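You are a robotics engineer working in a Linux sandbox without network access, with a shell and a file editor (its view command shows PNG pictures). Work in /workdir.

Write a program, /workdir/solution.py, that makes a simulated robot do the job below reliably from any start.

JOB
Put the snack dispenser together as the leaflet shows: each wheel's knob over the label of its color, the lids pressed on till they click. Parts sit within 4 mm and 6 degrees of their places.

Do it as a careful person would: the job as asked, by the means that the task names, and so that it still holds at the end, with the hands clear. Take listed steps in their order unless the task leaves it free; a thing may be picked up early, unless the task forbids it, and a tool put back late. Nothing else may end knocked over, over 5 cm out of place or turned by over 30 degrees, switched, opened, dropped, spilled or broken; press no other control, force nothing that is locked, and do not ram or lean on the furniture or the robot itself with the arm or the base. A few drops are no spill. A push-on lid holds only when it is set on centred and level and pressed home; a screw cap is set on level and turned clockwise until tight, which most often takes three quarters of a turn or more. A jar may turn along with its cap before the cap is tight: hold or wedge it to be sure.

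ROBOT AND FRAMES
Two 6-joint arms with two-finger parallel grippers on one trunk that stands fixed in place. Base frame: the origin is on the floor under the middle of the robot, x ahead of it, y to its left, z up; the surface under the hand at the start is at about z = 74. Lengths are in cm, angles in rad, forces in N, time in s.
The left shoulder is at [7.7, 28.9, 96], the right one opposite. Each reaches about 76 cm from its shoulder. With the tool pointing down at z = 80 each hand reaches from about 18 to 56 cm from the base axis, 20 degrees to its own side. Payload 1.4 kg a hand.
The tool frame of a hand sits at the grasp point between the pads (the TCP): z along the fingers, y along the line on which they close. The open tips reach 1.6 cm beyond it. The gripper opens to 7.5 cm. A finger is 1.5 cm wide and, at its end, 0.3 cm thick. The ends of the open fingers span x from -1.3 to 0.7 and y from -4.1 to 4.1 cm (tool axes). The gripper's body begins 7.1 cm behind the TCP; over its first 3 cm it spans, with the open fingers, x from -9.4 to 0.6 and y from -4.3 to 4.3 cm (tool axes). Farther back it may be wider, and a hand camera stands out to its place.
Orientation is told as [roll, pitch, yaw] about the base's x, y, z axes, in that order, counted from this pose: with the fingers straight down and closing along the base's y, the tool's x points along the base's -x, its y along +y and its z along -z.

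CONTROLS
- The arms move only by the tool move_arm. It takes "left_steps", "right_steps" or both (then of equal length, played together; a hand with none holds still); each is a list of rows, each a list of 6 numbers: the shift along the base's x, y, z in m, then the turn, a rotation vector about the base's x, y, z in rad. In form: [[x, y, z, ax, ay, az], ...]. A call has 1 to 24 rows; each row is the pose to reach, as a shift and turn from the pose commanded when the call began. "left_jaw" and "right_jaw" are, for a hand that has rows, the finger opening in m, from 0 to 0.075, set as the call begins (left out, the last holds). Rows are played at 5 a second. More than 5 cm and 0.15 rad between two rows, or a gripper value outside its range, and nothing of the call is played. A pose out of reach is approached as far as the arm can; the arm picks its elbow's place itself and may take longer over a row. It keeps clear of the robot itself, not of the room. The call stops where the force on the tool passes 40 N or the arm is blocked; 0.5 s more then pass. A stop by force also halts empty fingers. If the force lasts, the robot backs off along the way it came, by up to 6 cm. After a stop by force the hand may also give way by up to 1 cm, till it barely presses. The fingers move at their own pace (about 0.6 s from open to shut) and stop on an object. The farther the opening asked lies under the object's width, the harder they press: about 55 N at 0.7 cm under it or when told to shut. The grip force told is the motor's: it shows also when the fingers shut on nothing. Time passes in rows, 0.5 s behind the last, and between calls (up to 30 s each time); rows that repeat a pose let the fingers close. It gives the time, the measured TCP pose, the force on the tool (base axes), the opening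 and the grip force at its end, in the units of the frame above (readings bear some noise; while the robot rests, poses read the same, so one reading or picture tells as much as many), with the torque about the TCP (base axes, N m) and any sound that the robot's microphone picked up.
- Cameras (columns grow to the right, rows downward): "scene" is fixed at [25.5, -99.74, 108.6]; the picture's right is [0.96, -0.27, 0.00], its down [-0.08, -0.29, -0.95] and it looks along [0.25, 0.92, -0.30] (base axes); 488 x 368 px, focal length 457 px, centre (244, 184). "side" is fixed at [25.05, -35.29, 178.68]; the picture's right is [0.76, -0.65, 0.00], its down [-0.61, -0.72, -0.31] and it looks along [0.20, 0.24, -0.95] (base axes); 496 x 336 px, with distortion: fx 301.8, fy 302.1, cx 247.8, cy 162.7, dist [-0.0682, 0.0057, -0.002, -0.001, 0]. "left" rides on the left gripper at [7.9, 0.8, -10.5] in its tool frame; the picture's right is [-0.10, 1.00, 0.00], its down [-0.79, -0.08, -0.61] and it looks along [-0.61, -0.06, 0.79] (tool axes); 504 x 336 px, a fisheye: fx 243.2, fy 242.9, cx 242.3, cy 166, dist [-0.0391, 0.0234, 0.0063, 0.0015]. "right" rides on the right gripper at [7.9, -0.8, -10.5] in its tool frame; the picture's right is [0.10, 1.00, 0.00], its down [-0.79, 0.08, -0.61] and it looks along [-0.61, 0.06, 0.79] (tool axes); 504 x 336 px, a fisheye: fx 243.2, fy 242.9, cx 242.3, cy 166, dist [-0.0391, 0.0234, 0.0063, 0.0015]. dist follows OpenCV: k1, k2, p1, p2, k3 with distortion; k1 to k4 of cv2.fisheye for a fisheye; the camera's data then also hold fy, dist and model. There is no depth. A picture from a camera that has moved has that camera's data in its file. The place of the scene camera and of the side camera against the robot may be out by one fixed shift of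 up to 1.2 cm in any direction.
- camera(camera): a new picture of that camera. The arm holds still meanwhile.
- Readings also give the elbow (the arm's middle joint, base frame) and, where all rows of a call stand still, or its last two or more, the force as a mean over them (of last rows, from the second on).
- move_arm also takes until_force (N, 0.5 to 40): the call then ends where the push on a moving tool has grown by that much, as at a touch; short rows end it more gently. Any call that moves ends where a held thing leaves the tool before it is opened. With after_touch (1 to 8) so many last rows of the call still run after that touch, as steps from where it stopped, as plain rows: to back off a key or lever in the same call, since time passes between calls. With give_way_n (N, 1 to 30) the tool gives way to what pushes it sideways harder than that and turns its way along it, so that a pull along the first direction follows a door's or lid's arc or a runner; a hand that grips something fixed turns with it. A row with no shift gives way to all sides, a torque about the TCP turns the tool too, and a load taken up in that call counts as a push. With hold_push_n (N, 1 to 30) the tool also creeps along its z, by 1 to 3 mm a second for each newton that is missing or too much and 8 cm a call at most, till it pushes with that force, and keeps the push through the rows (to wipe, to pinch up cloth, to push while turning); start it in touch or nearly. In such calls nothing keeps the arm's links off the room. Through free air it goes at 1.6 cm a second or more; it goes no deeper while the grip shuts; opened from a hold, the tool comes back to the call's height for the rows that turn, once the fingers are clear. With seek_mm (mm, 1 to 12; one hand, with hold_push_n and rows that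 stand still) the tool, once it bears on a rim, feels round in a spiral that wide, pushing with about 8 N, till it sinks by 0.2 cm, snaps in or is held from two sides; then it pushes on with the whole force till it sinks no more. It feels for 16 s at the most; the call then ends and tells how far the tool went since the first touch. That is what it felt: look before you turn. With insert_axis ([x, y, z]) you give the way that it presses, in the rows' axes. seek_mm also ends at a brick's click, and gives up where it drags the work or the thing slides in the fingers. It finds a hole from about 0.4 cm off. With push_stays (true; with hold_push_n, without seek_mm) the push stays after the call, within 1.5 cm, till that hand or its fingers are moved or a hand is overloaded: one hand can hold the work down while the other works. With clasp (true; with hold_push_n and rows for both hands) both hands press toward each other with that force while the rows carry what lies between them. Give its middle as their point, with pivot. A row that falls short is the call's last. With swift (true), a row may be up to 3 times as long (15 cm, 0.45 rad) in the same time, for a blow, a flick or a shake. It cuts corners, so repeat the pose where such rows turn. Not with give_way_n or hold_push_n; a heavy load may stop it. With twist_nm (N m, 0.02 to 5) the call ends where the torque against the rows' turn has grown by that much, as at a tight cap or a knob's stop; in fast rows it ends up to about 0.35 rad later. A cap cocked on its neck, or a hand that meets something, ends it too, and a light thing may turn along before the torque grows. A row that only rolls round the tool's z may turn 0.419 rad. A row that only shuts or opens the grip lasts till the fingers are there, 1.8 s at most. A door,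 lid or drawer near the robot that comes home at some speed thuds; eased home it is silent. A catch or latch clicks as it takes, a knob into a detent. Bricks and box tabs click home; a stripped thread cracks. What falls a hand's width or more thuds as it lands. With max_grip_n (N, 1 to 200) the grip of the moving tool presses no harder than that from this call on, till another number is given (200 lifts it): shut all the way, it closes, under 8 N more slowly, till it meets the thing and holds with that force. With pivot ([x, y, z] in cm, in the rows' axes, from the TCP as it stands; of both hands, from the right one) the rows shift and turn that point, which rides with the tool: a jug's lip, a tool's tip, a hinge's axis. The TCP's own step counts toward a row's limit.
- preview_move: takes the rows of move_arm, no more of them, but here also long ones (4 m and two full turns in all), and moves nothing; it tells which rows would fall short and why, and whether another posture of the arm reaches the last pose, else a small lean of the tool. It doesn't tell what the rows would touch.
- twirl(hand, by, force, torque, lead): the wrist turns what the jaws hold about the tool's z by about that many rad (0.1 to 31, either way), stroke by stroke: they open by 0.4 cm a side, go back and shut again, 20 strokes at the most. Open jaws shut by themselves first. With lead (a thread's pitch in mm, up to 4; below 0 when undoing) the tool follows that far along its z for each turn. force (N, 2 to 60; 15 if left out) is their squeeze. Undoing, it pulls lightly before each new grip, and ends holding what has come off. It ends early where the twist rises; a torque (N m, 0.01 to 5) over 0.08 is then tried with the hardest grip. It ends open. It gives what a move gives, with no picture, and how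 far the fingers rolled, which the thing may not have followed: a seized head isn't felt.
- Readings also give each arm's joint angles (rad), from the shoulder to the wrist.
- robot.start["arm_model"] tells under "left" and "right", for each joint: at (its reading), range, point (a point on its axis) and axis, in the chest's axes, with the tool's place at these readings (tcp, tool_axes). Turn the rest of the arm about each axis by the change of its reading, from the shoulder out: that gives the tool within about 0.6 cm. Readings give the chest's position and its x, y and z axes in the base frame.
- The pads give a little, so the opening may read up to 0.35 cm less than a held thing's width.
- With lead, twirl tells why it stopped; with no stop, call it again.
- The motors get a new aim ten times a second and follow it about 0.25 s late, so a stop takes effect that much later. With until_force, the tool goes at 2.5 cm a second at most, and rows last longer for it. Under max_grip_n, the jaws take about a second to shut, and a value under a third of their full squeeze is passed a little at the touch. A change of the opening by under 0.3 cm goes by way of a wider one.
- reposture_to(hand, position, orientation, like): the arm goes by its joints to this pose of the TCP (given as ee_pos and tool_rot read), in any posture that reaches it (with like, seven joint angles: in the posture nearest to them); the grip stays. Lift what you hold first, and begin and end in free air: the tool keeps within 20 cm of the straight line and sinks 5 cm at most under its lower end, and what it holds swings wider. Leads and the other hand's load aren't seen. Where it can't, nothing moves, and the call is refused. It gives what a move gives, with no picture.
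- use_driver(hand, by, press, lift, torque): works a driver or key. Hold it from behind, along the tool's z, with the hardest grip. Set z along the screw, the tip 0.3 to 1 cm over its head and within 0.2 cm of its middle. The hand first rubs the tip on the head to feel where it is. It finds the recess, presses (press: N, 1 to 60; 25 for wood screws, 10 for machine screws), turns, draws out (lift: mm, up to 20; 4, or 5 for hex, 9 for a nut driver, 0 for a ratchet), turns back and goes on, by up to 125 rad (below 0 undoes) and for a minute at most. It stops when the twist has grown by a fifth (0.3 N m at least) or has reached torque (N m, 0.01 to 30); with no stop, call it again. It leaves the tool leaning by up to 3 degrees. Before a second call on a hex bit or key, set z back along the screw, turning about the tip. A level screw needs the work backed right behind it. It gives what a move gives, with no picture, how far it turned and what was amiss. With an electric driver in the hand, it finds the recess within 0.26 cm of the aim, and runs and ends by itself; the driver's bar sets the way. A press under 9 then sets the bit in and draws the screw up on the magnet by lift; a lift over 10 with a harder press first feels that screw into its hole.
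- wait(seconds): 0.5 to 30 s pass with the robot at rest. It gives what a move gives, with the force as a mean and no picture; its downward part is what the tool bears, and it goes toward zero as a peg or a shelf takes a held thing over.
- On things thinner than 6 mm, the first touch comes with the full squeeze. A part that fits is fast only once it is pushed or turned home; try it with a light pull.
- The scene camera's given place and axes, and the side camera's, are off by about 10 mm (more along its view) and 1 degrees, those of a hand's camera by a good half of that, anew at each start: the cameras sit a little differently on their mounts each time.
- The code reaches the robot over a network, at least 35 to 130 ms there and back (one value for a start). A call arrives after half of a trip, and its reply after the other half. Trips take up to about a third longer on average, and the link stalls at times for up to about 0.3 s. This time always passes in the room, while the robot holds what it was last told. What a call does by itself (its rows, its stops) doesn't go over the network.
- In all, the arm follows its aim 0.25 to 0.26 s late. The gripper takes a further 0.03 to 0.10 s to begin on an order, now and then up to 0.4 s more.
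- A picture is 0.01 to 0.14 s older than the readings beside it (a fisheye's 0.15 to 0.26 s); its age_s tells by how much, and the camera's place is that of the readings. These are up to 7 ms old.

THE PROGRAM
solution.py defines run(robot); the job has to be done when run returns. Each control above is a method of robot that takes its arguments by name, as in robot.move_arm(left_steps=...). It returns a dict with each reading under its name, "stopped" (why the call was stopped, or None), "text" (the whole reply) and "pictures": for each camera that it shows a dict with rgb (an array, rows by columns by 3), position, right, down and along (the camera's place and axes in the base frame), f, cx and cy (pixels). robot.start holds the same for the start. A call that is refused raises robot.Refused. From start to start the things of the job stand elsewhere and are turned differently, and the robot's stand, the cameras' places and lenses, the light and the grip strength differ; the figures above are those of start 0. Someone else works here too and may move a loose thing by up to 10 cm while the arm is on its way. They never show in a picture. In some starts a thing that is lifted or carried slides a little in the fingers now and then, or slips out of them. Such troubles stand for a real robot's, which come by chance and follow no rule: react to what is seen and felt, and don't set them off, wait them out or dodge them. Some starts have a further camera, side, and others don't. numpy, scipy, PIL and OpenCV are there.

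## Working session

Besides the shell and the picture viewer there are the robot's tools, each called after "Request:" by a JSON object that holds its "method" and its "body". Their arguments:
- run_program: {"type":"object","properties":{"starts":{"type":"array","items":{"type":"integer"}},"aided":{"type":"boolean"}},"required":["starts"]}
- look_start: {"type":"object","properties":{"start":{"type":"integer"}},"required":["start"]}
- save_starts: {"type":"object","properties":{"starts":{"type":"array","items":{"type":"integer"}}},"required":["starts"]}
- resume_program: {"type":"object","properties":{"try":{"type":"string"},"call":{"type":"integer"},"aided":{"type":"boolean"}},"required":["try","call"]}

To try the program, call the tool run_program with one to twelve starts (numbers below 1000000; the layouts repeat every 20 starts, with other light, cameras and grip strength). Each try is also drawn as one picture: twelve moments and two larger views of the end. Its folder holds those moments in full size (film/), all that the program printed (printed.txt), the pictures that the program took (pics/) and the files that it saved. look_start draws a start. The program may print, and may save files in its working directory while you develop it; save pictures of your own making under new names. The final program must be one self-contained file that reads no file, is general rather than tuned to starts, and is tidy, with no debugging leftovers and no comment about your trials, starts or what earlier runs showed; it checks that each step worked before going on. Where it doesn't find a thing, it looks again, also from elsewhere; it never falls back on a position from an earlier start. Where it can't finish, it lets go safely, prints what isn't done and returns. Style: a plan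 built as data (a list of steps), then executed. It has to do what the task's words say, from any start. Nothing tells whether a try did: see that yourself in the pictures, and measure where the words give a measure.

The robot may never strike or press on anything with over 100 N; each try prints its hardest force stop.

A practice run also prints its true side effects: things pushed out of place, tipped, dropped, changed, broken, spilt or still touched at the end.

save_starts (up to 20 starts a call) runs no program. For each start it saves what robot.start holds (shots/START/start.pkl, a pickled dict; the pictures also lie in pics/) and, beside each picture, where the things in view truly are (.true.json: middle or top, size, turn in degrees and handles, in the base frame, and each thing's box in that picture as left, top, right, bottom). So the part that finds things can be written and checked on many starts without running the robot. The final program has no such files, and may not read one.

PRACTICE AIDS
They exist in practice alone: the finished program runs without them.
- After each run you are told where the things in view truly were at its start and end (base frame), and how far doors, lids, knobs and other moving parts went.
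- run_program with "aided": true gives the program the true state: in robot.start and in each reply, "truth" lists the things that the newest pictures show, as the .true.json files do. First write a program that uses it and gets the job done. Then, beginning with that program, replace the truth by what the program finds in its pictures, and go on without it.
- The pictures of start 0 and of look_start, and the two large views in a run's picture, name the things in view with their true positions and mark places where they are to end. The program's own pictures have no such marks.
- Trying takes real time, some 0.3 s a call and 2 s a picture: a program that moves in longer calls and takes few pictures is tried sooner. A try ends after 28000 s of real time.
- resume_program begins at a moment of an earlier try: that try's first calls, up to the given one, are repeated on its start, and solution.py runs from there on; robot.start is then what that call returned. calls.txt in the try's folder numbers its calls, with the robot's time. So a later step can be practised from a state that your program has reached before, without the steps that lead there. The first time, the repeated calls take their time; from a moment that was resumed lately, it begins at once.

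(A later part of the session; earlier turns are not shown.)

Request:
{"method": "run_program", "body": {"starts": [320,321,322,323], "aided": true}}

```text
start 320: the program ran to its end; ended at 958 s after 710 calls; force stops 0; side effects: none; picture: runs/038_start320/film.png
truly, at the start (base frame, cm): dispenser foot middle [55.1, -7.0, 75.9], turned -115.0 degrees; bridge board middle [37.0, -12.7, 74.8], turned -99.0 degrees; steel leg middle [47.8, -31.0, 79.6], turned -111.0 degrees; chute middle [62.2, 19.2, 78.4], turned -62.0 degrees; orange paddle wheel middle [33.9, 18.9, 75.6], turned 101.0 degrees; clear canister middle [75.5, 11.2, 79.6], turned 46.0 degrees; steel leg middle [45.3, -37.5, 79.6], turned -111.0 degrees; chute middle [38.7, 30.7, 78.4], turned 86.0 degrees; green paddle wheel middle [32.9, 9.6, 75.9], turned -92.0 degrees; clear canister middle [51.3, 19.4, 79.6], turned 60.0 degrees; canister lid middle [35.1, -36.3, 75.3], turned 77.0 degrees; canister lid middle [38.7, -52.8, 75.3], turned -164.0 degrees; packing block middle [46.5, -34.2, 75.3], turned -111.0 degrees
truly, at the end (base frame, cm): dispenser foot middle [43.6, -0.2, 75.9], turned -175.0 degrees; bridge board middle [43.7, -0.2, 84.9], turned -174.0 degrees; steel leg middle [32.9, -1.2, 80.8], turned 23.0 degrees; chute middle [39.0, -0.6, 87.7], turned 6.0 degrees; orange paddle wheel middle [48.3, 1.3, 88.5], turned -175.0 degrees; clear canister middle [39.0, -0.6, 96.5], turned 7.0 degrees; steel leg middle [54.4, 0.8, 80.8], turned -67.0 degrees; chute middle [48.3, 0.3, 87.7], turned 5.0 degrees; green paddle wheel middle [38.9, 0.2, 88.5], turned -174.0 degrees; clear canister middle [48.3, 0.3, 96.5], turned 4.0 degrees; canister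 lid middle [48.3, 0.3, 102.8], turned -176.0 degrees; canister lid middle [39.0, -0.6, 102.8], turned 7.0 degrees; packing block middle [46.4, -34.2, 75.3], turned -111.0 degrees; candy chimney middle [37.5, 76.5, 76.0], turned -90.0 degrees
The dispenser is assembled.

start 321: the program ran to its end; ended at 1179 s after 833 calls; force stops 0; side effects: none; picture: runs/038_start321/film.png
truly, at the start (base frame, cm): dispenser foot middle [52.0, -14.1, 75.9], turned -86.0 degrees; bridge board middle [34.7, -15.4, 74.8], turned 102.0 degrees; steel leg middle [42.1, -34.4, 79.6], turned -87.0 degrees; chute middle [55.2, 23.6, 78.4], turned 55.0 degrees; orange paddle wheel middle [40.1, 11.4, 75.6], turned -101.0 degrees; clear canister middle [64.6, -9.2, 79.6], turned 82.0 degrees; steel leg middle [42.5, -41.4, 79.6], turned -87.0 degrees; chute middle [50.2, 9.5, 78.4], turned 176.0 degrees; green paddle wheel middle [59.4, 5.1, 75.9], turned 36.0 degrees; clear canister middle [42.2, 24.6, 79.6], turned 170.0 degrees; canister lid middle [33.0, -40.9, 75.3], turned 71.0 degrees; canister lid middle [52.9, -35.9, 75.3], turned -35.0 degrees; packing block middle [42.3, -37.9, 75.3], turned -87.0 degrees; candy chimney middle [37.5, 76.5, 76.0], turned -90.0 degrees
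truly, at the end (base frame, cm): dispenser foot middle [37.9, 2.7, 75.9], turned -70.0 degrees; bridge board middle [38.0, 2.7, 84.9], turned 110.0 degrees; steel leg middle [41.6, -7.5, 80.8], turned -42.0 degrees; chute middle [39.6, -1.8, 87.7], turned 110.0 degrees; orange paddle wheel middle [35.5, 6.8, 88.5], turned -69.0 degrees; clear canister middle [36.4, 7.1, 96.5], turned 111.0 degrees; steel leg middle [34.3, 12.9, 80.8], turned -47.0 degrees; chute middle [36.4, 7.1, 87.7], turned -69.0 degrees; green paddle wheel middle [38.8, -2.0, 88.5], turned -70.0 degrees; clear canister middle [39.7, -1.7, 96.5], turned 110.0 degrees; canister lid middle [36.4, 7.1, 102.8], turned 111.0 degrees; canister lid middle [39.7, -1.7, 102.8], turned 110.0 degrees; packing block middle [43.5, -36.5, 75.3], turned -76.0 degrees; candy chimney middle [37.5, 76.5, 76.0], turned -90.0 degrees
Trouble: the canister is not seen to sit in its place
The dispenser is assembled.

start 322: the program ran to its end; ended at 1073 s after 858 calls; force stops 0; side effects: none; picture: runs/038_start322/film.png
truly, at the start (base frame, cm): dispenser foot middle [52.8, -9.5, 75.9], turned -150.0 degrees; bridge board middle [29.1, -10.8, 74.8], turned -95.0 degrees; steel leg middle [46.5, -29.6, 79.6], turned -72.0 degrees; chute middle [44.4, 23.6, 78.4], turned 159.0 degrees; orange paddle wheel middle [36.4, 13.3, 75.6], turned -87.0 degrees; clear canister middle [60.3, 9.3, 79.6], turned 145.0 degrees; steel leg middle [48.7, -36.2, 79.6], turned -72.0 degrees; chute middle [71.0, 21.3, 78.4], turned 0.0 degrees; green paddle wheel middle [28.0, 13.9, 75.9], turned 15.0 degrees; clear canister middle [57.4, 32.2, 79.6], turned -104.0 degrees; canister lid middle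 [29.4, -30.1, 75.3], turned -11.0 degrees; canister lid middle [36.2, -54.6, 75.3], turned 105.0 degrees; packing block middle [47.6, -32.9, 75.3], turned -72.0 degrees
truly, at the end (base frame, cm): dispenser foot middle [42.5, -2.5, 75.9], turned 169.0 degrees; bridge board middle [42.5, -2.5, 84.9], turned -10.0 degrees; steel leg middle [53.1, -4.5, 80.8], turned -55.0 degrees; chute middle [47.2, -3.4, 87.7], turned 170.0 degrees; orange paddle wheel middle [47.3, -2.6, 88.5], turned 170.0 degrees; clear canister middle [47.2, -3.4, 96.5], turned 171.0 degrees; steel leg middle [31.9, -0.5, 80.8], turned 52.0 degrees; chute middle [37.9, -1.6, 87.7], turned 170.0 degrees; green paddle wheel middle [38.0, -1.0, 88.5], turned 170.0 degrees; clear canister middle [37.9, -1.6, 96.5], turned 170.0 degrees; canister lid middle [47.2, -3.4, 102.8], turned -9.0 degrees; canister lid middle [37.9, -1.6, 102.8], turned 170.0 degrees; packing block middle [47.6, -32.9, 75.3], turned -71.0 degrees; candy chimney middle [32.5, 81.5, 76.0], turned -90.0 degrees
Trouble: the leg does not go in
The dispenser is assembled.

start 323: the program ran to its end; ended at 893 s after 694 calls; force stops 0; side effects: none; picture: runs/038_start323/film.png
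truly, at the start (base frame, cm): dispenser foot middle [53.8, 3.4, 75.9], turned -98.0 degrees; bridge board middle [28.4, -9.5, 74.8], turned -110.0 degrees; steel leg middle [47.9, -19.1, 79.6], turned -62.0 degrees; chute middle [43.1, 36.6, 78.4], turned 174.0 degrees; orange paddle wheel middle [39.5, 45.2, 75.6], turned 132.0 degrees; clear canister middle [51.0, 26.4, 79.6], turned 1.0 degrees; steel leg middle [51.2, -25.3, 79.6], turned -62.0 degrees; chute middle [23.7, 33.5, 78.4], turned 22.0 degrees; green paddle wheel middle [35.2, 19.0, 75.9], turned 176.0 degrees; clear canister middle [61.8, 39.5, 79.6], turned -18.0 degrees; canister lid middle [37.8, -40.8, 75.3], turned 74.0 degrees; canister lid middle [31.8, -29.0, 75.3], turned 176.0 degrees; packing block middle [49.5, -22.2, 75.3], turned -62.0 degrees
truly, at the end (base frame, cm): dispenser foot middle [43.6, 1.6, 75.9], turned -79.0 degrees; bridge board middle [43.7, 1.6, 84.9], turned -79.0 degrees; steel leg middle [41.7, 12.2, 80.8], turned -24.0 degrees; chute middle [44.6, -3.0, 87.7], turned 101.0 degrees; orange paddle wheel middle [42.1, 6.1, 88.5], turned -78.0 degrees; clear canister middle [44.6, -3.0, 96.5], turned -78.0 degrees; steel leg middle [45.6, -9.0, 80.8], turned -49.0 degrees; chute middle [42.8, 6.2, 87.7], turned 102.0 degrees; green paddle wheel middle [43.9, -3.1, 88.5], turned -79.0 degrees; clear canister middle [42.8, 6.2, 96.5], turned -77.0 degrees; canister lid middle [42.8, 6.2, 102.8], turned 103.0 degrees; canister lid middle [44.6, -3.0, 102.8], turned 102.0 degrees; packing block middle [49.5, -22.2, 75.3], turned -61.0 degrees; blue tub middle [46.5, -79.0, 76.5], turned -90.0 degrees
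The dispenser is assembled.
```

```bash
cd /workdir/runs; for s in 320 321 322 323; do echo == $s; grep -E "SLID|LIFT|TROUBLE|ALT" 038_start$s/log.txt | cut -c1-170 | head -90; done
```

```text
== 320
  LIFT 3.5
    ALT bridge own n165 0.23 0.23 0.04 -0.08 -0.13 z-0.0/-0.0/-0.3/-1.1/-2.2
  LIFTED bridge est-true [-13.  -9.  -0.]
    ALT bridge own n165 0.22 0.22 0.22 -0.24 -0.22 z-0.0/-0.0/-0.0/-1.5/-2.4
    ALT foot own n308 0.17 0.17 0.17 -0.00 -0.10 z-0.3/-0.3/-0.3/-1.0/-2.6
    ALT foot own n309 0.17 0.17 0.13 -0.09 -0.08 z-0.0/-0.0/-0.1/-2.0/-2.6
    ALT foot own n309 0.19 0.19 0.04 -0.10 -0.09 z0.1/0.1/-0.4/-1.8/-2.4
    ALT foot own n309 0.19 0.19 0.03 -0.09 -0.09 z0.1/0.2/-0.4/-1.8/-2.4
    ALT foot own n239 0.19 0.19 0.18 0.08 -0.07 z-0.1/-0.1/-0.1/-0.6/-2.1
    ALT foot own n241 0.20 0.20 0.20 -0.11 -0.12 z0.0/0.0/-0.0/-1.5/-2.3
    ALT foot own n241 0.19 0.19 0.07 -0.12 -0.15 z0.0/0.0/-0.5/-1.5/-2.3
    ALT foot own n241 0.19 0.19 0.06 -0.13 -0.15 z0.1/0.1/-0.4/-1.4/-2.4
SLID leg by 2.0 w1.86
  LIFT 1.5
    ALT leg own n65 -0.09 0.19 0.01 0.19 0.22 z0.3/-1.9/-1.1/-1.9/-1.9
  LIFT 2.1
    ALT leg own n75 0.21 0.21 0.14 0.01 0.03 z0.1/0.0/-0.3/-1.6/-2.2
  LIFTED leg est-true [-17. -11.   1.]
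    ALT leg own n75 0.30 0.30 0.06 0.04 0.06 z0.0/0.0/-0.9/-1.7/-2.3
    ALT leg far n23 0.22 0.22 0.08 0.08 0.01 z0.0/0.0/-0.8/-1.6/-2.4
    ALT leg own n74 0.30 0.30 0.09 0.08 0.09 z0.0/0.0/-0.7/-1.5/-2.3
    ALT leg far n22 0.18 0.18 0.11 0.06 -0.00 z0.0/0.0/-0.8/-1.6/-2.4
    ALT leg own n55 0.26 0.19 0.17 0.01 -0.01 z0.0/-0.2/-0.4/-1.8/-2.3
  LIFT 3.5
    ALT leg own n62 0.25 0.24 0.15 0.03 -0.01 z0.1/0.1/-0.4/-1.9/-2.2
  LIFTED leg est-true [-17. -11.   1.]
    ALT leg own n61 0.23 0.23 0.12 -0.00 -0.03 z0.0/0.0/-0.6/-1.7/-2.3
    ALT leg far n20 0.16 0.15 0.08 0.13 0.10 z0.0/-0.3/-0.8/-1.7/-2.4
    ALT leg own n60 0.18 0.19 0.11 -0.07 0.01 z0.0/0.0/-0.6/-1.5/-2.3
    ALT leg far n20 0.14 0.15 0.08 0.09 0.08 z-0.0/0.0/-0.9/-1.6/-2.4
    ALT leg own n42 0.16 0.18 0.03 -0.08 -0.10 z0.0/0.0/-0.6/-1.8/-2.3
SLID bridge by 0.5 w5.56
  LIFT 3.0
    ALT bridge own n166 0.25 0.25 0.25 -0.07 -0.09 z-0.4/-0.4/-0.4/-1.4/-2.3
  LIFTED bridge est-true [-17. -13.   0.]
    ALT bridge own n166 0.19 0.19 0.20 -0.25 -0.26 z0.0/0.0/-0.0/-1.5/-2.3
    ALT bridge far n214 0.25 0.24 -0.14 -0.12 -0.17 z0.1/0.1/-0.7/-1.6/-2.6
    ALT bridge own n167 0.19 0.19 0.19 -0.25 -0.27 z-0.0/-0.0/-0.0/-1.6/-2.3
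    ALT bridge far n215 0.27 0.27 -0.12 -0.12 -0.27 z0.0/0.0/-0.9/-1.6/-2.3
    ALT bridge own n163 0.19 0.19 0.19 -0.20 -0.22 z0.0/0.0/0.0/-1.5/-2.8
  LIFT 3.5
    ALT chute own n174 0.35 0.35 0.16 0.07 0.05 z-0.0/-0.0/-0.8/-1.6/-1.8
  LIFTED chute est-true [-7. -9. -0.]
    ALT chute own n174 0.35 0.35 0.14 0.10 -0.01 z-0.0/-0.0/-0.7/-1.6/-2.1
    ALT chute far n110 0.33 0.35 0.13 -0.07 -0.13 z0.1/0.1/-0.6/-1.7/-2.3
    ALT chute own n175 0.33 0.33 0.19 0.08 0.02 z-0.1/-0.1/-0.8/-1.6/-2.5
    ALT chute far n125 0.36 0.36 0.17 0.01 -0.04 z0.0/0.0/-0.8/-1.8/-2.3
    ALT chute own n139 0.33 0.33 0.23 0.08 0.08 z-0.0/-0.0/-0.6/-1.7/-1.9
  LIFT 3.5
    ALT chute own n131 0.27 0.27 0.27 -0.05 -0.05 z0.0/0.0/0.0/-2.1/-2.2
  LIFTED chute est-true [ -7. -13.   0.]
    ALT chute own n131 0.27 0.27 0.27 -0.04 -0.00 z-0.0/-0.0/-0.0/-1.5/-2.3
    ALT chute far n62 0.31 0.30 0.10 -0.17 -0.10 z-0.0/-0.0/-0.6/-1.6/-2.2
    ALT chute own n131 0.27 0.27 0.27 -0.03 -0.01 z-0.0/-0.0/-0.0/-2.1/-2.3
    ALT chute far n72 0.33 0.32 0.07 -0.05 0.02 z-0.0/-0.1/-0.5/-1.8/-2.3
    ALT chute own n99 0.22 0.22 0.22 -0.00 -0.00 z-0.0/-0.0/-0.0/-2.2/-2.3
  LIFT 3.5
    ALT orange own n66 0.21 0.21 0.07 0.01 -0.08 z0.1/0.1/-0.3/-1.3/-2.3
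  LIFTED orange est-true [-10.  -9.   1.]
    ALT orange own n66 0.17 0.17 0.02 -0.07 -0.15 z0.0/0.0/-1.0/-1.8/-2.5
  LIFT 3.5
    ALT orange own n33 0.19 0.18 0.11 -0.04 -0.03 z0.1/0.1/0.0/-1.2/-2.6
  LIFTED orange est-true [-8. -9.  1.]
    ALT orange own n33 0.05 0.09 -0.08 -0.19 -0.22 z-0.0/0.5/-0.7/-1.6/-2.4
    ALT orange far n51 0.11 0.13 -0.01 -0.31 -0.32 z-0.1/0.1/-0.5/-1.4/-2.4
    ALT orange own n33 0.08 0.18 -0.11 -0.16 -0.26 z-0.0/0.3/-0.7/-1.6/-2.4
    ALT orange far n50 0.12 0.14 -0.02 -0.30 -0.21 z-0.0/0.2/-0.4/-1.6/-2.5
    ALT orange own n28 0.06 0.07 0.01 -0.18 -0.26 z-0.0/-0.1/-0.5/-1.8/-2.3
  LIFT 3.5
    ALT green own n99 0.19 0.18 0.19 0.11 -0.03 z0.0/0.0/-0.2/-1.0/-2.1
  LIFTED green est-true [-9. -9.  1.]
    ALT green own n101 0.18 0.19 0.03 -0.02 -0.07 z-0.1/-0.1/-0.7/-1.4/-2.3
    ALT green far n15 0.01 0.07 -0.23 -0.34 -0.29 z-0.0/-0.4/-0.8/-1.6/-2.5
    ALT green own n101 0.19 0.19 0.01 -0.04 -0.10 z-0.0/-0.0/-0.6/-1.5/-2.5
    ALT green far n15 0.01 0.07 -0.19 -0.30 -0.23 z0.0/-0.4/-0.8/-1.5/-2.6
    ALT green own n63 0.18 0.22 0.13 0.06 -0.10 z0.0/0.0/-0.5/-1.6/-2.4
SLID canister by 1.9 w5.78
  LIFT 1.6
    ALT canister own n307 -0.02 0.02 -0.00 0.15 0.03 z-0.2/-1.6/-1.1/-1.7/-2.4
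  LIFT 2.0
    ALT canister own n307 0.16 0.16 -0.01 -0.05 -0.06 z-0.0/-0.0/-0.8/-1.6/-2.8
  LIFTED canister est-true [ -8. -10.   1.]
    ALT canister own n307 0.12 0.12 0.03 -0.05 -0.05 z-0.0/-0.0/-0.7/-1.6/-2.1
    ALT canister far n146 0.16 0.05 0.01 -0.09 -0.12 z-0.1/-0.2/-0.7/-1.6/-2.4
    ALT canister own n308 0.15 0.14 0.00 0.02 -0.11 z-0.0/-0.0/-0.8/-1.1/-2.2
    ALT canister far n190 0.04 0.05 -0.08 -0.10 -0.15 z-0.1/-0.1/-0.9/-1.5/-2.4
    ALT canister own n288 0.13 0.14 0.04 -0.08 -0.11 z-0.0/-0.0/-0.6/-1.8/-2.1
  LIFT 3.5
    ALT canister own n232 0.21 0.21 0.06 -0.01 -0.06 z-0.0/-0.0/-0.3/-1.3/-2.6
  LIFTED canister est-true [-10. -12.   1.]
== 321
SLID bridge by 0.2 w5.54
  LIFT 3.3
    ALT bridge own n149 0.13 0.13 0.11 -0.06 -0.15 z-0.1/-0.1/-0.1/-1.5/-2.2
  LIFTED bridge est-true [ 4. -4. -0.]
    ALT bridge own n149 0.16 0.16 -0.12 -0.15 -0.28 z0.0/0.0/-0.5/-1.4/-2.2
    ALT foot own n186 0.20 0.20 0.20 -0.12 -0.18 z-0.0/-0.0/-0.1/-0.9/-2.4
    ALT foot own n185 0.17 0.17 0.18 -0.23 -0.19 z-0.1/-0.1/-0.2/-1.5/-2.2
    ALT foot own n185 0.18 0.18 0.01 -0.20 -0.19 z0.0/0.0/-0.3/-1.6/-2.5
    ALT foot own n185 0.17 0.17 0.12 -0.21 -0.16 z0.0/0.0/-0.1/-1.4/-2.5
  LIFT 3.5
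    ALT orange own n43 0.09 0.08 0.05 -0.14 -0.18 z-0.0/-0.4/-0.4/-1.3/-2.5
  LIFTED orange est-true [ 7. -5.  0.]
    ALT orange own n43 0.10 0.06 -0.20 -0.23 -0.23 z0.0/-0.3/-0.7/-1.6/-2.4
    ALT foot own n371 0.22 0.22 0.19 -0.06 -0.06 z0.2/0.2/0.1/-1.4/-2.5
    ALT foot own n371 0.22 0.22 0.22 -0.23 -0.23 z-0.1/-0.1/-0.1/-1.5/-2.4
    ALT foot own n370 0.21 0.21 0.21 -0.08 -0.21 z-0.0/-0.0/-0.1/-1.2/-2.5
    ALT foot own n369 0.22 0.22 -0.08 -0.07 -0.23 z-0.0/-0.0/-0.6/-1.6/-2.5
SLID leg by 1.8 w1.85
  LIFT 1.7
    ALT leg own n50 0.15 0.22 0.20 0.12 0.17 z-0.3/-0.2/-1.1/-1.8/-2.0
  LIFTED leg est-true [ 4. -3. 29.]
    ALT leg own n47 0.08 0.16 0.14 0.15 0.14 z-0.1/-0.7/-0.7/-1.6/-2.4
    ALT leg far n18 -0.02 -0.04 -0.04 0.01 0.01 z0.0/-1.9/-0.8/-1.7/-2.4
    ALT leg own n59 0.06 0.07 0.20 0.17 0.05 z0.1/-0.3/-1.1/-1.3/-2.0
    ALT leg far n23 0.05 -0.00 -0.01 -0.06 -0.07 z0.0/0.7/-0.8/-1.6/-2.5
    ALT leg own n70 0.10 0.24 0.14 0.05 0.02 z-0.0/0.0/-0.6/-1.4/-2.6
    ALT leg own n71 0.24 0.21 0.01 -0.02 -0.02 z-0.0/-0.5/-0.6/-1.6/-2.4
    ALT leg far n30 0.07 0.12 0.02 -0.12 -0.09 z-0.0/-0.2/-0.6/-1.6/-2.4
    ALT leg own n52 0.23 0.23 0.14 -0.11 -0.09 z0.0/0.0/-0.4/-1.6/-2.3
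SLID leg by 1.1 w1.87
  LIFT 2.4
    ALT leg own n68 0.14 0.24 0.25 0.28 0.12 z-0.3/-1.0/-1.0/-1.2/-2.1
  LIFT 1.3
    ALT leg own n62 0.26 0.27 0.10 0.02 0.03 z0.1/0.1/-0.7/-1.5/-2.4
  LIFTED leg est-true [ 1. -5. -1.]
    ALT leg own n62 0.30 0.30 0.28 0.02 -0.02 z0.0/0.0/-0.1/-2.0/-2.4
    ALT leg far n24 0.21 0.23 0.10 0.10 0.07 z0.0/0.1/-0.7/-1.8/-2.4
    ALT leg own n62 0.30 0.30 0.13 0.01 0.04 z0.0/0.0/-0.7/-1.6/-2.3
    ALT leg far n25 0.23 0.23 0.21 0.20 0.15 z-0.0/-0.0/-0.9/-1.6/-2.4
    ALT leg own n45 0.26 0.25 0.24 -0.05 -0.01 z0.1/0.1/-0.1/-1.8/-2.3
  LIFT 3.5
    ALT bridge own n150 0.14 0.14 0.08 -0.07 -0.13 z0.0/0.0/-0.0/-1.3/-2.7
  LIFTED bridge est-true [ 6. -5. -1.]
    ALT bridge own n149 0.11 0.12 -0.15 -0.14 -0.18 z-0.0/-0.0/-1.0/-1.5/-2.5
    ALT bridge far n82 0.20 0.20 0.04 -0.21 -0.27 z-0.0/0.0/-0.3/-1.3/-2.5
    ALT bridge own n150 0.12 0.12 -0.04 -0.12 -0.16 z-0.0/-0.0/-0.2/-1.5/-1.9
    ALT bridge far n89 0.16 0.16 -0.30 -0.23 -0.31 z-0.0/0.1/-0.8/-1.4/-2.3
    ALT bridge own n143 0.09 0.09 -0.06 -0.13 -0.21 z-0.0/-0.0/-0.6/-1.4/-1.9
SLID chute by 1.4 w5.51
  LIFT 2.1
    ALT chute own n163 0.08 0.29 0.29 0.29 0.15 z-0.5/-1.4/-1.4/-1.4/-2.2
  LIFT 1.5
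    ALT chute own n167 0.29 0.29 -0.02 -0.01 -0.12 z0.0/0.0/-0.9/-1.5/-2.3
  LIFTED chute est-true [ 7. -6.  0.]
    ALT chute own n171 0.31 0.31 0.32 0.05 0.02 z-0.3/-0.3/-0.3/-1.7/-1.8
    ALT chute far n98 0.24 0.24 0.03 0.00 -0.07 z0.0/0.0/-0.7/-1.9/-2.1
    ALT chute own n171 0.30 0.30 0.31 -0.00 -0.08 z0.0/0.0/-0.0/-1.5/-2.3
    ALT chute far n95 0.23 0.23 0.00 -0.05 -0.08 z0.0/0.1/-0.7/-1.9/-2.1
    ALT chute own n153 0.30 0.30 0.29 0.01 -0.02 z0.0/0.0/-0.0/-1.4/-1.9
SLID chute by 1.5 w5.51
  LIFT 2.0
    ALT chute own n188 0.12 0.30 0.29 0.30 0.21 z-0.8/-1.3/-1.3/-1.3/-1.4
  LIFT 1.6
    ALT chute own n194 0.28 0.29 0.16 0.01 -0.05 z0.0/0.0/-0.6/-1.3/-2.1
  LIFTED chute est-true [ 6. -6. -0.]
    ALT chute own n195 0.29 0.29 0.28 0.03 -0.04 z-0.0/-0.0/-0.1/-1.2/-2.0
    ALT chute far n23 0.14 0.14 -0.15 -0.25 -0.27 z0.1/0.1/-0.8/-1.6/-2.4
    ALT chute own n194 0.29 0.29 0.27 0.03 -0.03 z-0.0/-0.0/-0.1/-1.3/-2.1
    ALT chute far n23 0.03 0.14 -0.26 -0.34 -0.40 z0.1/0.2/-0.8/-1.6/-2.3
    ALT chute own n164 0.27 0.27 0.26 0.04 -0.02 z-0.0/0.0/-0.0/-1.2/-2.0
  LIFT 3.5
    ALT orange own n34 0.04 0.15 0.06 0.03 -0.11 z-0.0/0.1/-0.1/-1.2/-2.7
  LIFTED orange est-true [ 9. -6.  1.]
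    ALT orange own n35 0.07 0.09 -0.26 -0.25 -0.29 z-0.0/-0.1/-0.9/-1.6/-2.4
    ALT orange far n38 0.14 0.16 -0.07 -0.08 -0.12 z-0.1/-0.1/-1.1/-1.4/-2.4
    ALT orange own n35 0.05 0.12 -0.19 -0.21 -0.25 z0.0/-0.1/-0.9/-1.6/-2.4
    ALT orange far n39 0.17 0.18 -0.12 -0.00 -0.14 z-0.1/-0.1/-0.8/-1.7/-2.5
    ALT orange own n29 0.14 0.15 0.10 -0.31 -0.30 z-0.0/-0.1/-0.4/-1.8/-2.2
  LIFT 3.5
    ALT green own n62 0.14 0.12 0.08 -0.13 -0.11 z-0.0/0.1/0.0/-1.1/-2.9
  LIFTED green est-true [ 7. -8. -0.]
    ALT green own n72 0.07 0.09 -0.15 -0.23 -0.21 z0.1/0.0/-0.8/-1.5/-2.4
  LIFT 3.5
    ALT green own n91 0.26 0.25 0.25 0.08 0.02 z0.1/0.1/0.0/-1.1/-2.4
  LIFTED green est-true [ 6. -5. -0.]
    ALT green own n91 0.26 0.25 0.07 -0.02 -0.01 z0.0/0.0/-0.7/-1.6/-2.2
    ALT green far n59 0.25 0.26 -0.06 -0.01 0.05 z-0.0/-0.0/-0.8/-1.6/-2.6
    ALT green own n92 0.23 0.24 0.07 -0.02 0.00 z-0.0/-0.0/-0.7/-1.3/-2.1
    ALT green far n64 0.25 0.24 -0.10 -0.00 -0.02 z0.1/0.1/-0.7/-1.5/-2.1
    ALT green own n80 0.27 0.27 0.25 0.08 0.03 z-0.0/0.0/-0.2/-1.9/-2.5
== 322
SLID bridge by 0.4 w5.55
  LIFT 3.1
    ALT bridge own n166 0.19 0.19 0.19 -0.06 -0.07 z-0.4/-0.4/-0.4/-1.4/-2.4
  LIFTED bridge est-true [-1.  1.  0.]
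    ALT bridge own n166 0.24 0.25 0.25 -0.28 -0.24 z-0.0/-0.0/-0.0/-1.5/-2.5
    ALT foot own n251 0.19 0.19 0.19 0.03 -0.04 z-0.2/-0.2/-0.2/-1.6/-2.4
    ALT foot own n249 0.18 0.18 0.15 -0.05 -0.06 z0.1/0.1/-0.0/-1.8/-2.4
    ALT foot own n250 0.17 0.17 0.14 -0.02 -0.05 z0.1/0.1/-0.0/-1.8/-2.5
    ALT foot own n247 0.16 0.16 0.15 -0.05 -0.06 z0.1/0.2/0.1/-1.8/-2.5
  LIFT 3.5
    ALT leg own n59 0.25 0.24 0.05 0.04 0.02 z0.0/-0.0/-0.9/-1.9/-2.2
  LIFTED leg est-true [-6. -2. -1.]
    ALT leg own n62 0.27 0.28 0.02 -0.03 0.04 z-0.0/-0.0/-0.7/-1.5/-2.2
    ALT leg far n26 0.30 0.30 0.12 0.13 0.13 z0.1/0.2/-0.8/-1.7/-2.4
    ALT leg own n60 0.28 0.29 0.07 -0.01 0.09 z-0.0/-0.0/-0.8/-1.6/-2.2
    ALT leg far n24 0.26 0.26 0.19 0.19 0.18 z0.0/0.1/-0.8/-1.6/-2.4
    ALT leg own n41 0.23 0.22 0.19 0.04 -0.01 z-0.0/-0.0/-0.1/-1.9/-2.2
SLID leg by 2.2 w1.86
  LIFT 1.3
    ALT leg own n60 -0.03 0.27 0.11 0.22 0.27 z0.1/-2.1/-1.4/-2.0/-2.2
  LIFT 2.3
    ALT leg own n71 0.28 0.28 0.27 -0.03 -0.02 z-0.1/-0.1/-0.2/-1.6/-2.4
  LIFTED leg est-true [-11.  -2.  -1.]
    ALT leg own n71 0.18 0.21 0.02 0.00 -0.00 z0.0/0.2/-0.7/-1.6/-2.4
    ALT leg far n28 0.06 0.19 -0.01 0.02 -0.06 z-0.1/-0.0/-0.8/-1.7/-2.4
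    ALT leg own n70 0.15 0.20 0.03 -0.06 -0.07 z0.0/0.2/-0.8/-1.6/-2.4
    ALT leg far n28 0.01 0.17 0.01 -0.07 -0.12 z0.0/0.2/-0.9/-1.6/-2.4
    ALT leg own n58 0.23 0.23 0.23 0.05 -0.03 z0.1/0.1/-0.1/-1.1/-2.3
    ALT leg own n69 0.14 0.21 0.04 -0.03 -0.03 z0.0/0.2/-0.8/-1.5/-2.4
    ALT leg far n33 0.19 0.22 0.02 0.02 -0.10 z0.1/0.1/-0.9/-1.7/-2.4
    ALT leg own n58 0.22 0.11 0.22 0.06 -0.03 z0.0/0.1/-0.1/-1.2/-2.4
    ALT leg own n67 0.13 0.21 0.03 -0.05 -0.04 z0.1/0.2/-0.8/-1.5/-2.4
    ALT leg far n31 0.24 0.24 0.19 0.09 0.05 z0.0/0.1/-0.8/-1.6/-2.4
    ALT leg own n58 0.24 0.24 0.23 0.05 -0.07 z0.0/0.0/-0.1/-1.2/-2.2
    ALT leg own n67 0.21 0.19 0.05 -0.04 -0.01 z0.1/0.0/-0.7/-1.6/-2.3
    ALT leg far n29 0.26 0.25 0.19 0.10 0.09 z0.0/0.1/-0.9/-1.6/-2.4
    ALT leg own n57 0.20 0.25 0.17 0.05 0.00 z0.4/0.1/-0.6/-1.5/-2.4
TROUBLE the leg does not go in ['execute', 'fit_all', 'fit', 'g', 'insert'] #244
    ALT leg own n68 0.07 0.13 0.09 0.04 0.03 z0.0/-0.2/-0.6/-1.6/-2.3
  LIFT 3.5
    ALT leg own n59 0.15 -0.07 0.07 0.01 -0.05 z0.0/1.6/-0.5/-1.0/-2.3
  LIFTED leg est-true [-5.  0.  0.]
    ALT leg own n59 0.20 0.20 -0.02 -0.08 -0.01 z-0.0/-0.0/-0.6/-1.6/-2.3
    ALT leg far n21 0.08 0.07 -0.01 0.02 -0.00 z0.1/0.2/-0.8/-1.7/-2.4
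    ALT leg own n59 0.22 0.22 0.04 -0.08 -0.02 z-0.0/-0.0/-0.6/-1.6/-2.3
    ALT leg far n20 0.16 0.16 0.08 0.07 0.03 z0.0/-0.0/-0.8/-1.6/-2.4
    ALT leg own n39 0.22 0.19 0.16 -0.06 -0.05 z-0.0/0.0/-0.1/-1.8/-2.5
  LIFT 3.5
    ALT bridge own n152 0.19 0.19 -0.11 -0.10 -0.23 z0.0/0.0/-0.5/-1.3/-2.3
  LIFTED bridge est-true [7. 2. 0.]
    ALT bridge own n152 0.17 0.16 -0.12 -0.22 -0.29 z-0.0/-0.0/-0.6/-1.7/-2.5
    ALT bridge far n144 0.17 0.18 0.17 -0.14 -0.26 z-0.1/-0.1/-0.1/-1.5/-2.4
    ALT bridge own n152 0.17 0.17 -0.12 -0.24 -0.27 z-0.0/-0.0/-0.6/-1.6/-2.4
    ALT bridge far n145 0.22 0.22 0.21 -0.11 -0.25 z0.0/0.0/-0.0/-1.5/-3.0
    ALT bridge own n147 0.13 0.12 0.13 -0.18 -0.26 z0.0/0.0/-0.0/-1.6/-2.4
  LIFT 3.5
    ALT chute own n120 0.28 0.28 0.13 -0.16 -0.15 z-0.0/-0.0/-0.4/-1.9/-1.9
  LIFTED chute est-true [ 6. -1. -0.]
    ALT chute own n120 0.29 0.29 0.09 -0.14 -0.19 z-0.0/-0.0/-0.5/-1.8/-2.0
    ALT chute far n101 0.32 0.31 0.16 -0.01 -0.07 z-0.0/-0.0/-0.6/-1.7/-2.6
    ALT chute own n120 0.29 0.29 0.02 -0.15 -0.15 z-0.0/-0.0/-0.8/-1.8/-2.0
    ALT chute far n101 0.28 0.29 0.04 0.01 -0.01 z-0.1/-0.1/-1.0/-1.7/-2.3
    ALT chute own n87 0.26 0.25 0.10 -0.16 -0.20 z-0.0/-0.0/-0.5/-1.5/-2.3
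  LIFT 3.5
    ALT chute own n78 0.30 0.30 0.30 -0.02 -0.04 z0.0/0.0/0.0/-1.5/-2.1
  LIFTED chute est-true [ 6. -6.  1.]
    ALT chute own n78 0.30 0.31 0.11 -0.02 -0.03 z0.0/0.0/-0.3/-1.4/-2.2
SLID chute by 0.8 w5.52
  LIFT 2.7
    ALT chute own n179 0.31 0.31 0.30 0.30 -0.05 z-0.7/-0.7/-0.7/-0.7/-2.6
  LIFTED chute est-true [ 7. -1. -0.]
    ALT chute own n179 0.32 0.32 0.31 0.04 -0.05 z-0.0/-0.0/-0.1/-1.5/-2.3
    ALT chute far n116 0.26 0.27 0.00 -0.06 -0.08 z0.1/0.1/-0.7/-1.8/-2.0
    ALT chute own n179 0.32 0.32 0.29 0.01 -0.00 z-0.0/-0.0/-0.1/-1.5/-2.2
    ALT chute far n112 0.27 0.27 -0.01 -0.02 -0.13 z0.0/-0.0/-0.9/-1.7/-2.6
    ALT chute own n147 0.29 0.29 0.22 0.04 0.01 z0.0/0.0/-0.2/-1.3/-2.1
  LIFT 3.5
    ALT orange own n39 0.15 0.15 0.12 -0.23 -0.21 z0.0/0.1/-0.1/-1.4/-2.6
  LIFTED orange est-true [4. 2. 0.]
    ALT orange own n40 0.12 0.07 -0.20 -0.24 -0.29 z-0.0/-0.3/-0.7/-1.4/-2.4
  LIFT 3.5
    ALT orange own n29 0.12 0.15 0.10 -0.28 -0.28 z-0.1/-0.2/-0.5/-1.5/-2.7
  LIFTED orange est-true [ 5. -2. -1.]
    ALT orange own n30 0.15 0.19 -0.23 -0.33 -0.33 z-0.0/0.1/-0.9/-1.7/-2.4
    ALT orange far n42 0.05 0.09 -0.29 -0.23 -0.20 z0.1/0.1/-0.7/-1.6/-2.3
    ALT orange own n30 0.17 0.18 -0.25 -0.34 -0.34 z-0.0/0.1/-1.0/-1.6/-2.5
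    ALT orange far n45 0.01 0.05 -0.30 -0.23 -0.26 z0.0/0.1/-0.7/-1.6/-2.6
    ALT orange own n27 0.19 0.24 0.13 -0.35 -0.28 z-0.1/-0.1/-0.5/-1.9/-2.5
  LIFT 3.5
    ALT green own n91 0.17 0.18 0.17 -0.02 -0.11 z-0.0/-0.0/-0.1/-1.4/-2.0
== 323
    ALT foot own n282 0.22 0.22 0.21 -0.03 -0.11 z-0.2/-0.2/-0.2/-1.4/-1.8
    ALT foot own n284 0.22 0.22 0.22 -0.15 -0.16 z0.1/0.1/0.1/-1.6/-2.5
    ALT foot own n285 0.22 0.22 0.10 -0.18 -0.15 z0.1/0.1/-0.2/-1.8/-2.5
    ALT foot own n288 0.22 0.22 0.21 -0.14 -0.18 z0.1/0.1/0.1/-1.6/-2.3
    ALT foot own n337 0.18 0.18 -0.02 -0.00 -0.07 z0.1/0.1/-0.2/-1.4/-2.2
    ALT foot own n337 0.20 0.20 0.10 -0.02 -0.17 z-0.0/-0.0/-0.1/-1.5/-2.2
    ALT foot own n337 0.17 0.16 0.08 -0.05 -0.22 z0.0/0.0/-0.1/-1.5/-2.3
    ALT foot own n338 0.19 0.19 0.18 -0.02 -0.18 z0.0/0.0/0.0/-1.5/-2.3
SLID leg by 2.1 w1.86
  LIFT 1.4
    ALT leg own n62 0.06 0.18 0.18 0.25 0.20 z0.1/-1.0/-1.0/-1.8/-2.3
  LIFT 1.9
    ALT leg own n76 0.27 0.28 0.23 0.07 0.08 z-0.1/-0.2/-0.5/-1.6/-2.3
  LIFTED leg est-true [-8. -2.  1.]
    ALT leg own n76 0.27 0.28 0.07 -0.01 0.02 z0.0/0.0/-0.6/-1.7/-2.3
    ALT leg far n24 0.09 0.09 -0.02 0.01 -0.06 z-0.0/-0.0/-0.8/-1.7/-2.4
    ALT leg own n76 0.29 0.28 0.11 0.03 0.07 z-0.0/-0.1/-0.6/-1.6/-2.3
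    ALT leg far n26 0.05 0.08 0.00 0.04 -0.06 z-0.1/-0.0/-0.8/-1.6/-2.4
    ALT leg own n56 0.27 0.28 0.15 0.06 -0.00 z-0.0/-0.0/-0.5/-0.7/-2.2
SLID leg by 2.2 w1.86
  LIFT 1.3
    ALT leg own n70 0.12 0.19 0.12 0.28 0.31 z-0.4/-0.1/-0.7/-2.0/-2.1
  LIFT 2.4
    ALT leg own n69 0.28 0.28 0.17 0.05 0.05 z0.1/-0.0/-0.7/-1.5/-2.3
  LIFTED leg est-true [-9. -2.  1.]
    ALT leg own n69 0.21 0.24 0.01 -0.05 -0.00 z-0.0/-0.0/-0.7/-1.6/-2.5
    ALT leg far n26 0.27 0.27 0.19 0.15 0.10 z0.0/0.0/-0.8/-1.7/-2.4
    ALT leg own n69 0.20 0.22 0.04 0.12 0.03 z0.0/0.0/-0.8/-1.4/-2.6
    ALT leg far n27 0.24 0.24 0.21 0.12 0.10 z0.0/0.0/-0.8/-1.6/-2.4
    ALT leg own n51 0.23 0.22 0.18 0.18 -0.01 z0.1/0.1/-0.5/-1.2/-2.5
SLID bridge by 0.1 w5.55
  LIFT 3.4
    ALT bridge own n151 0.12 0.12 0.02 -0.05 -0.12 z-0.0/-0.0/-0.6/-1.4/-2.1
  LIFTED bridge est-true [-5. -1. -1.]
    ALT bridge own n151 0.07 0.08 -0.18 -0.09 -0.12 z0.0/0.0/-0.6/-1.5/-2.2
    ALT bridge far n131 0.21 0.21 0.20 -0.20 -0.25 z-0.0/-0.0/-0.2/-1.8/-2.4
    ALT bridge own n151 0.11 0.11 -0.15 -0.07 -0.19 z0.0/0.0/-0.6/-1.5/-2.3
    ALT bridge far n132 0.21 0.22 -0.25 -0.28 -0.34 z0.2/0.2/-0.7/-1.7/-2.3
    ALT bridge own n143 0.08 0.07 -0.08 -0.07 -0.18 z0.0/0.1/-0.5/-1.4/-2.3
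SLID chute by 1.6 w5.5
  LIFT 1.9
    ALT chute own n164 0.04 0.24 0.29 0.28 0.12 z-0.1/-1.5/-1.5/-1.5/-2.0
  LIFT 1.7
    ALT chute own n169 0.28 0.28 0.12 0.04 -0.07 z-0.0/-0.0/-0.6/-1.4/-2.4
  LIFTED chute est-true [-0. -1. -0.]
    ALT chute own n168 0.28 0.28 0.07 0.02 -0.02 z-0.0/-0.0/-1.0/-1.5/-2.2
    ALT chute far n82 0.30 0.30 0.16 0.12 0.10 z-0.0/-0.1/-0.7/-1.9/-2.2
    ALT chute own n168 0.27 0.27 0.09 0.00 -0.06 z-0.0/-0.0/-0.5/-1.5/-2.3
    ALT chute far n83 0.27 0.27 0.13 0.11 0.08 z-0.0/-0.0/-0.8/-1.7/-2.2
    ALT chute own n148 0.27 0.27 0.27 0.04 -0.03 z-0.0/-0.0/-0.0/-1.3/-2.0
SLID chute by 1.3 w5.5
  LIFT 2.2
    ALT chute own n183 0.14 0.27 0.26 0.26 0.22 z-0.7/-1.3/-1.3/-1.3/-1.4
  LIFT 1.4
    ALT chute own n178 0.23 0.23 0.22 0.03 -0.07 z-0.0/-0.0/-0.1/-1.3/-2.3
  LIFTED chute est-true [ 0.  0. -1.]
    ALT chute own n178 0.27 0.28 0.27 0.06 -0.07 z0.0/0.0/-0.0/-1.3/-2.3
    ALT chute far n62 0.22 0.23 0.10 0.03 -0.08 z0.0/0.1/-0.9/-1.6/-2.3
    ALT chute own n178 0.29 0.29 0.27 0.11 -0.04 z0.0/0.0/-0.0/-1.2/-1.9
    ALT chute far n28 0.17 0.17 -0.13 -0.16 -0.24 z0.0/0.1/-0.8/-1.5/-2.4
    ALT chute own n151 0.30 0.30 0.30 0.07 -0.07 z0.0/0.0/-0.0/-1.1/-2.2
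  LIFT 3.5
    ALT orange own n77 0.12 0.11 0.12 0.01 -0.09 z0.1/0.1/-0.2/-1.2/-2.8
  LIFTED orange est-true [ 1. -1.  1.]
    ALT orange own n77 0.08 0.10 0.05 -0.01 -0.08 z-0.0/-0.0/-0.7/-1.4/-2.5
  LIFT 3.5
    ALT orange own n32 0.15 0.10 -0.05 -0.18 -0.09 z0.1/0.0/-0.3/-1.6/-2.9
  LIFTED orange est-true [1. 0. 1.]
    ALT orange own n33 0.14 0.10 -0.13 -0.13 -0.15 z0.0/-0.3/-0.6/-1.6/-2.4
    ALT orange far n42 0.19 0.19 -0.03 -0.16 -0.16 z-0.2/-0.3/-1.0/-1.4/-2.6
    ALT orange own n33 0.10 0.07 -0.26 -0.23 -0.21 z0.2/-0.1/-0.9/-1.7/-2.4
    ALT orange far n43 0.15 0.20 -0.09 -0.07 -0.14 z-0.2/-0.2/-0.9/-1.4/-2.1
    ALT orange own n28 0.07 0.11 0.01 -0.24 -0.21 z0.1/0.0/-0.6/-1.8/-2.2
  LIFT 3.5
    ALT green own n33 0.12 0.13 0.10 -0.14 -0.11 z0.1/0.4/-0.3/-1.2/-3.0
  LIFTED green est-true [-4. -1.  0.]
    ALT green own n33 0.10 0.04 -0.19 -0.19 -0.21 z0.1/-0.2/-0.9/-1.6/-2.4
    ALT green far n57 0.28 0.29 0.03 -0.08 0.03 z-0.1/-0.1/-0.8/-1.6/-2.4
    ALT green own n33 0.09 0.04 -0.20 -0.18 -0.17 z-0.0/-0.2/-0.8/-1.5/-2.4
    ALT green far n56 0.25 0.27 -0.05 0.02 -0.05 z-0.0/-0.0/-1.0/-1.5/-2.4
    ALT green own n29 0.08 0.08 -0.02 -0.24 -0.20 z-0.1/-0.4/-0.5/-2.0/-2.3
SLID canister by 1.1 w5.76
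  LIFT 2.4
    ALT canister own n305 0.08 0.07 0.09 0.13 0.09 z-0.1/-0.1/-1.0/-0.9/-2.1
  LIFTED canister est-true [-1. -4. 10.]
    ALT canister own n305 0.04 0.05 0.05 0.06 -0.00 z0.0/0.0/-0.8/-1.6/-2.3
    ALT canister far n158 0.18 0.15 0.20 0.15 0.01 z-0.4/0.4/-0.8/-1.3/-2.3
    ALT canister own n273 0.02 0.06 0.02 0.03 -0.08 z-0.4/-0.6/-0.4/-1.7/-2.4
    ALT canister far n178 0.14 0.21 0.16 0.08 -0.10 z0.1/-0.1/-0.6/-1.6/-2.2
    ALT canister own n269 0.05 0.07 0.07 0.07 -0.05 z-0.1/-0.1/-0.9/-1.3/-1.9
```

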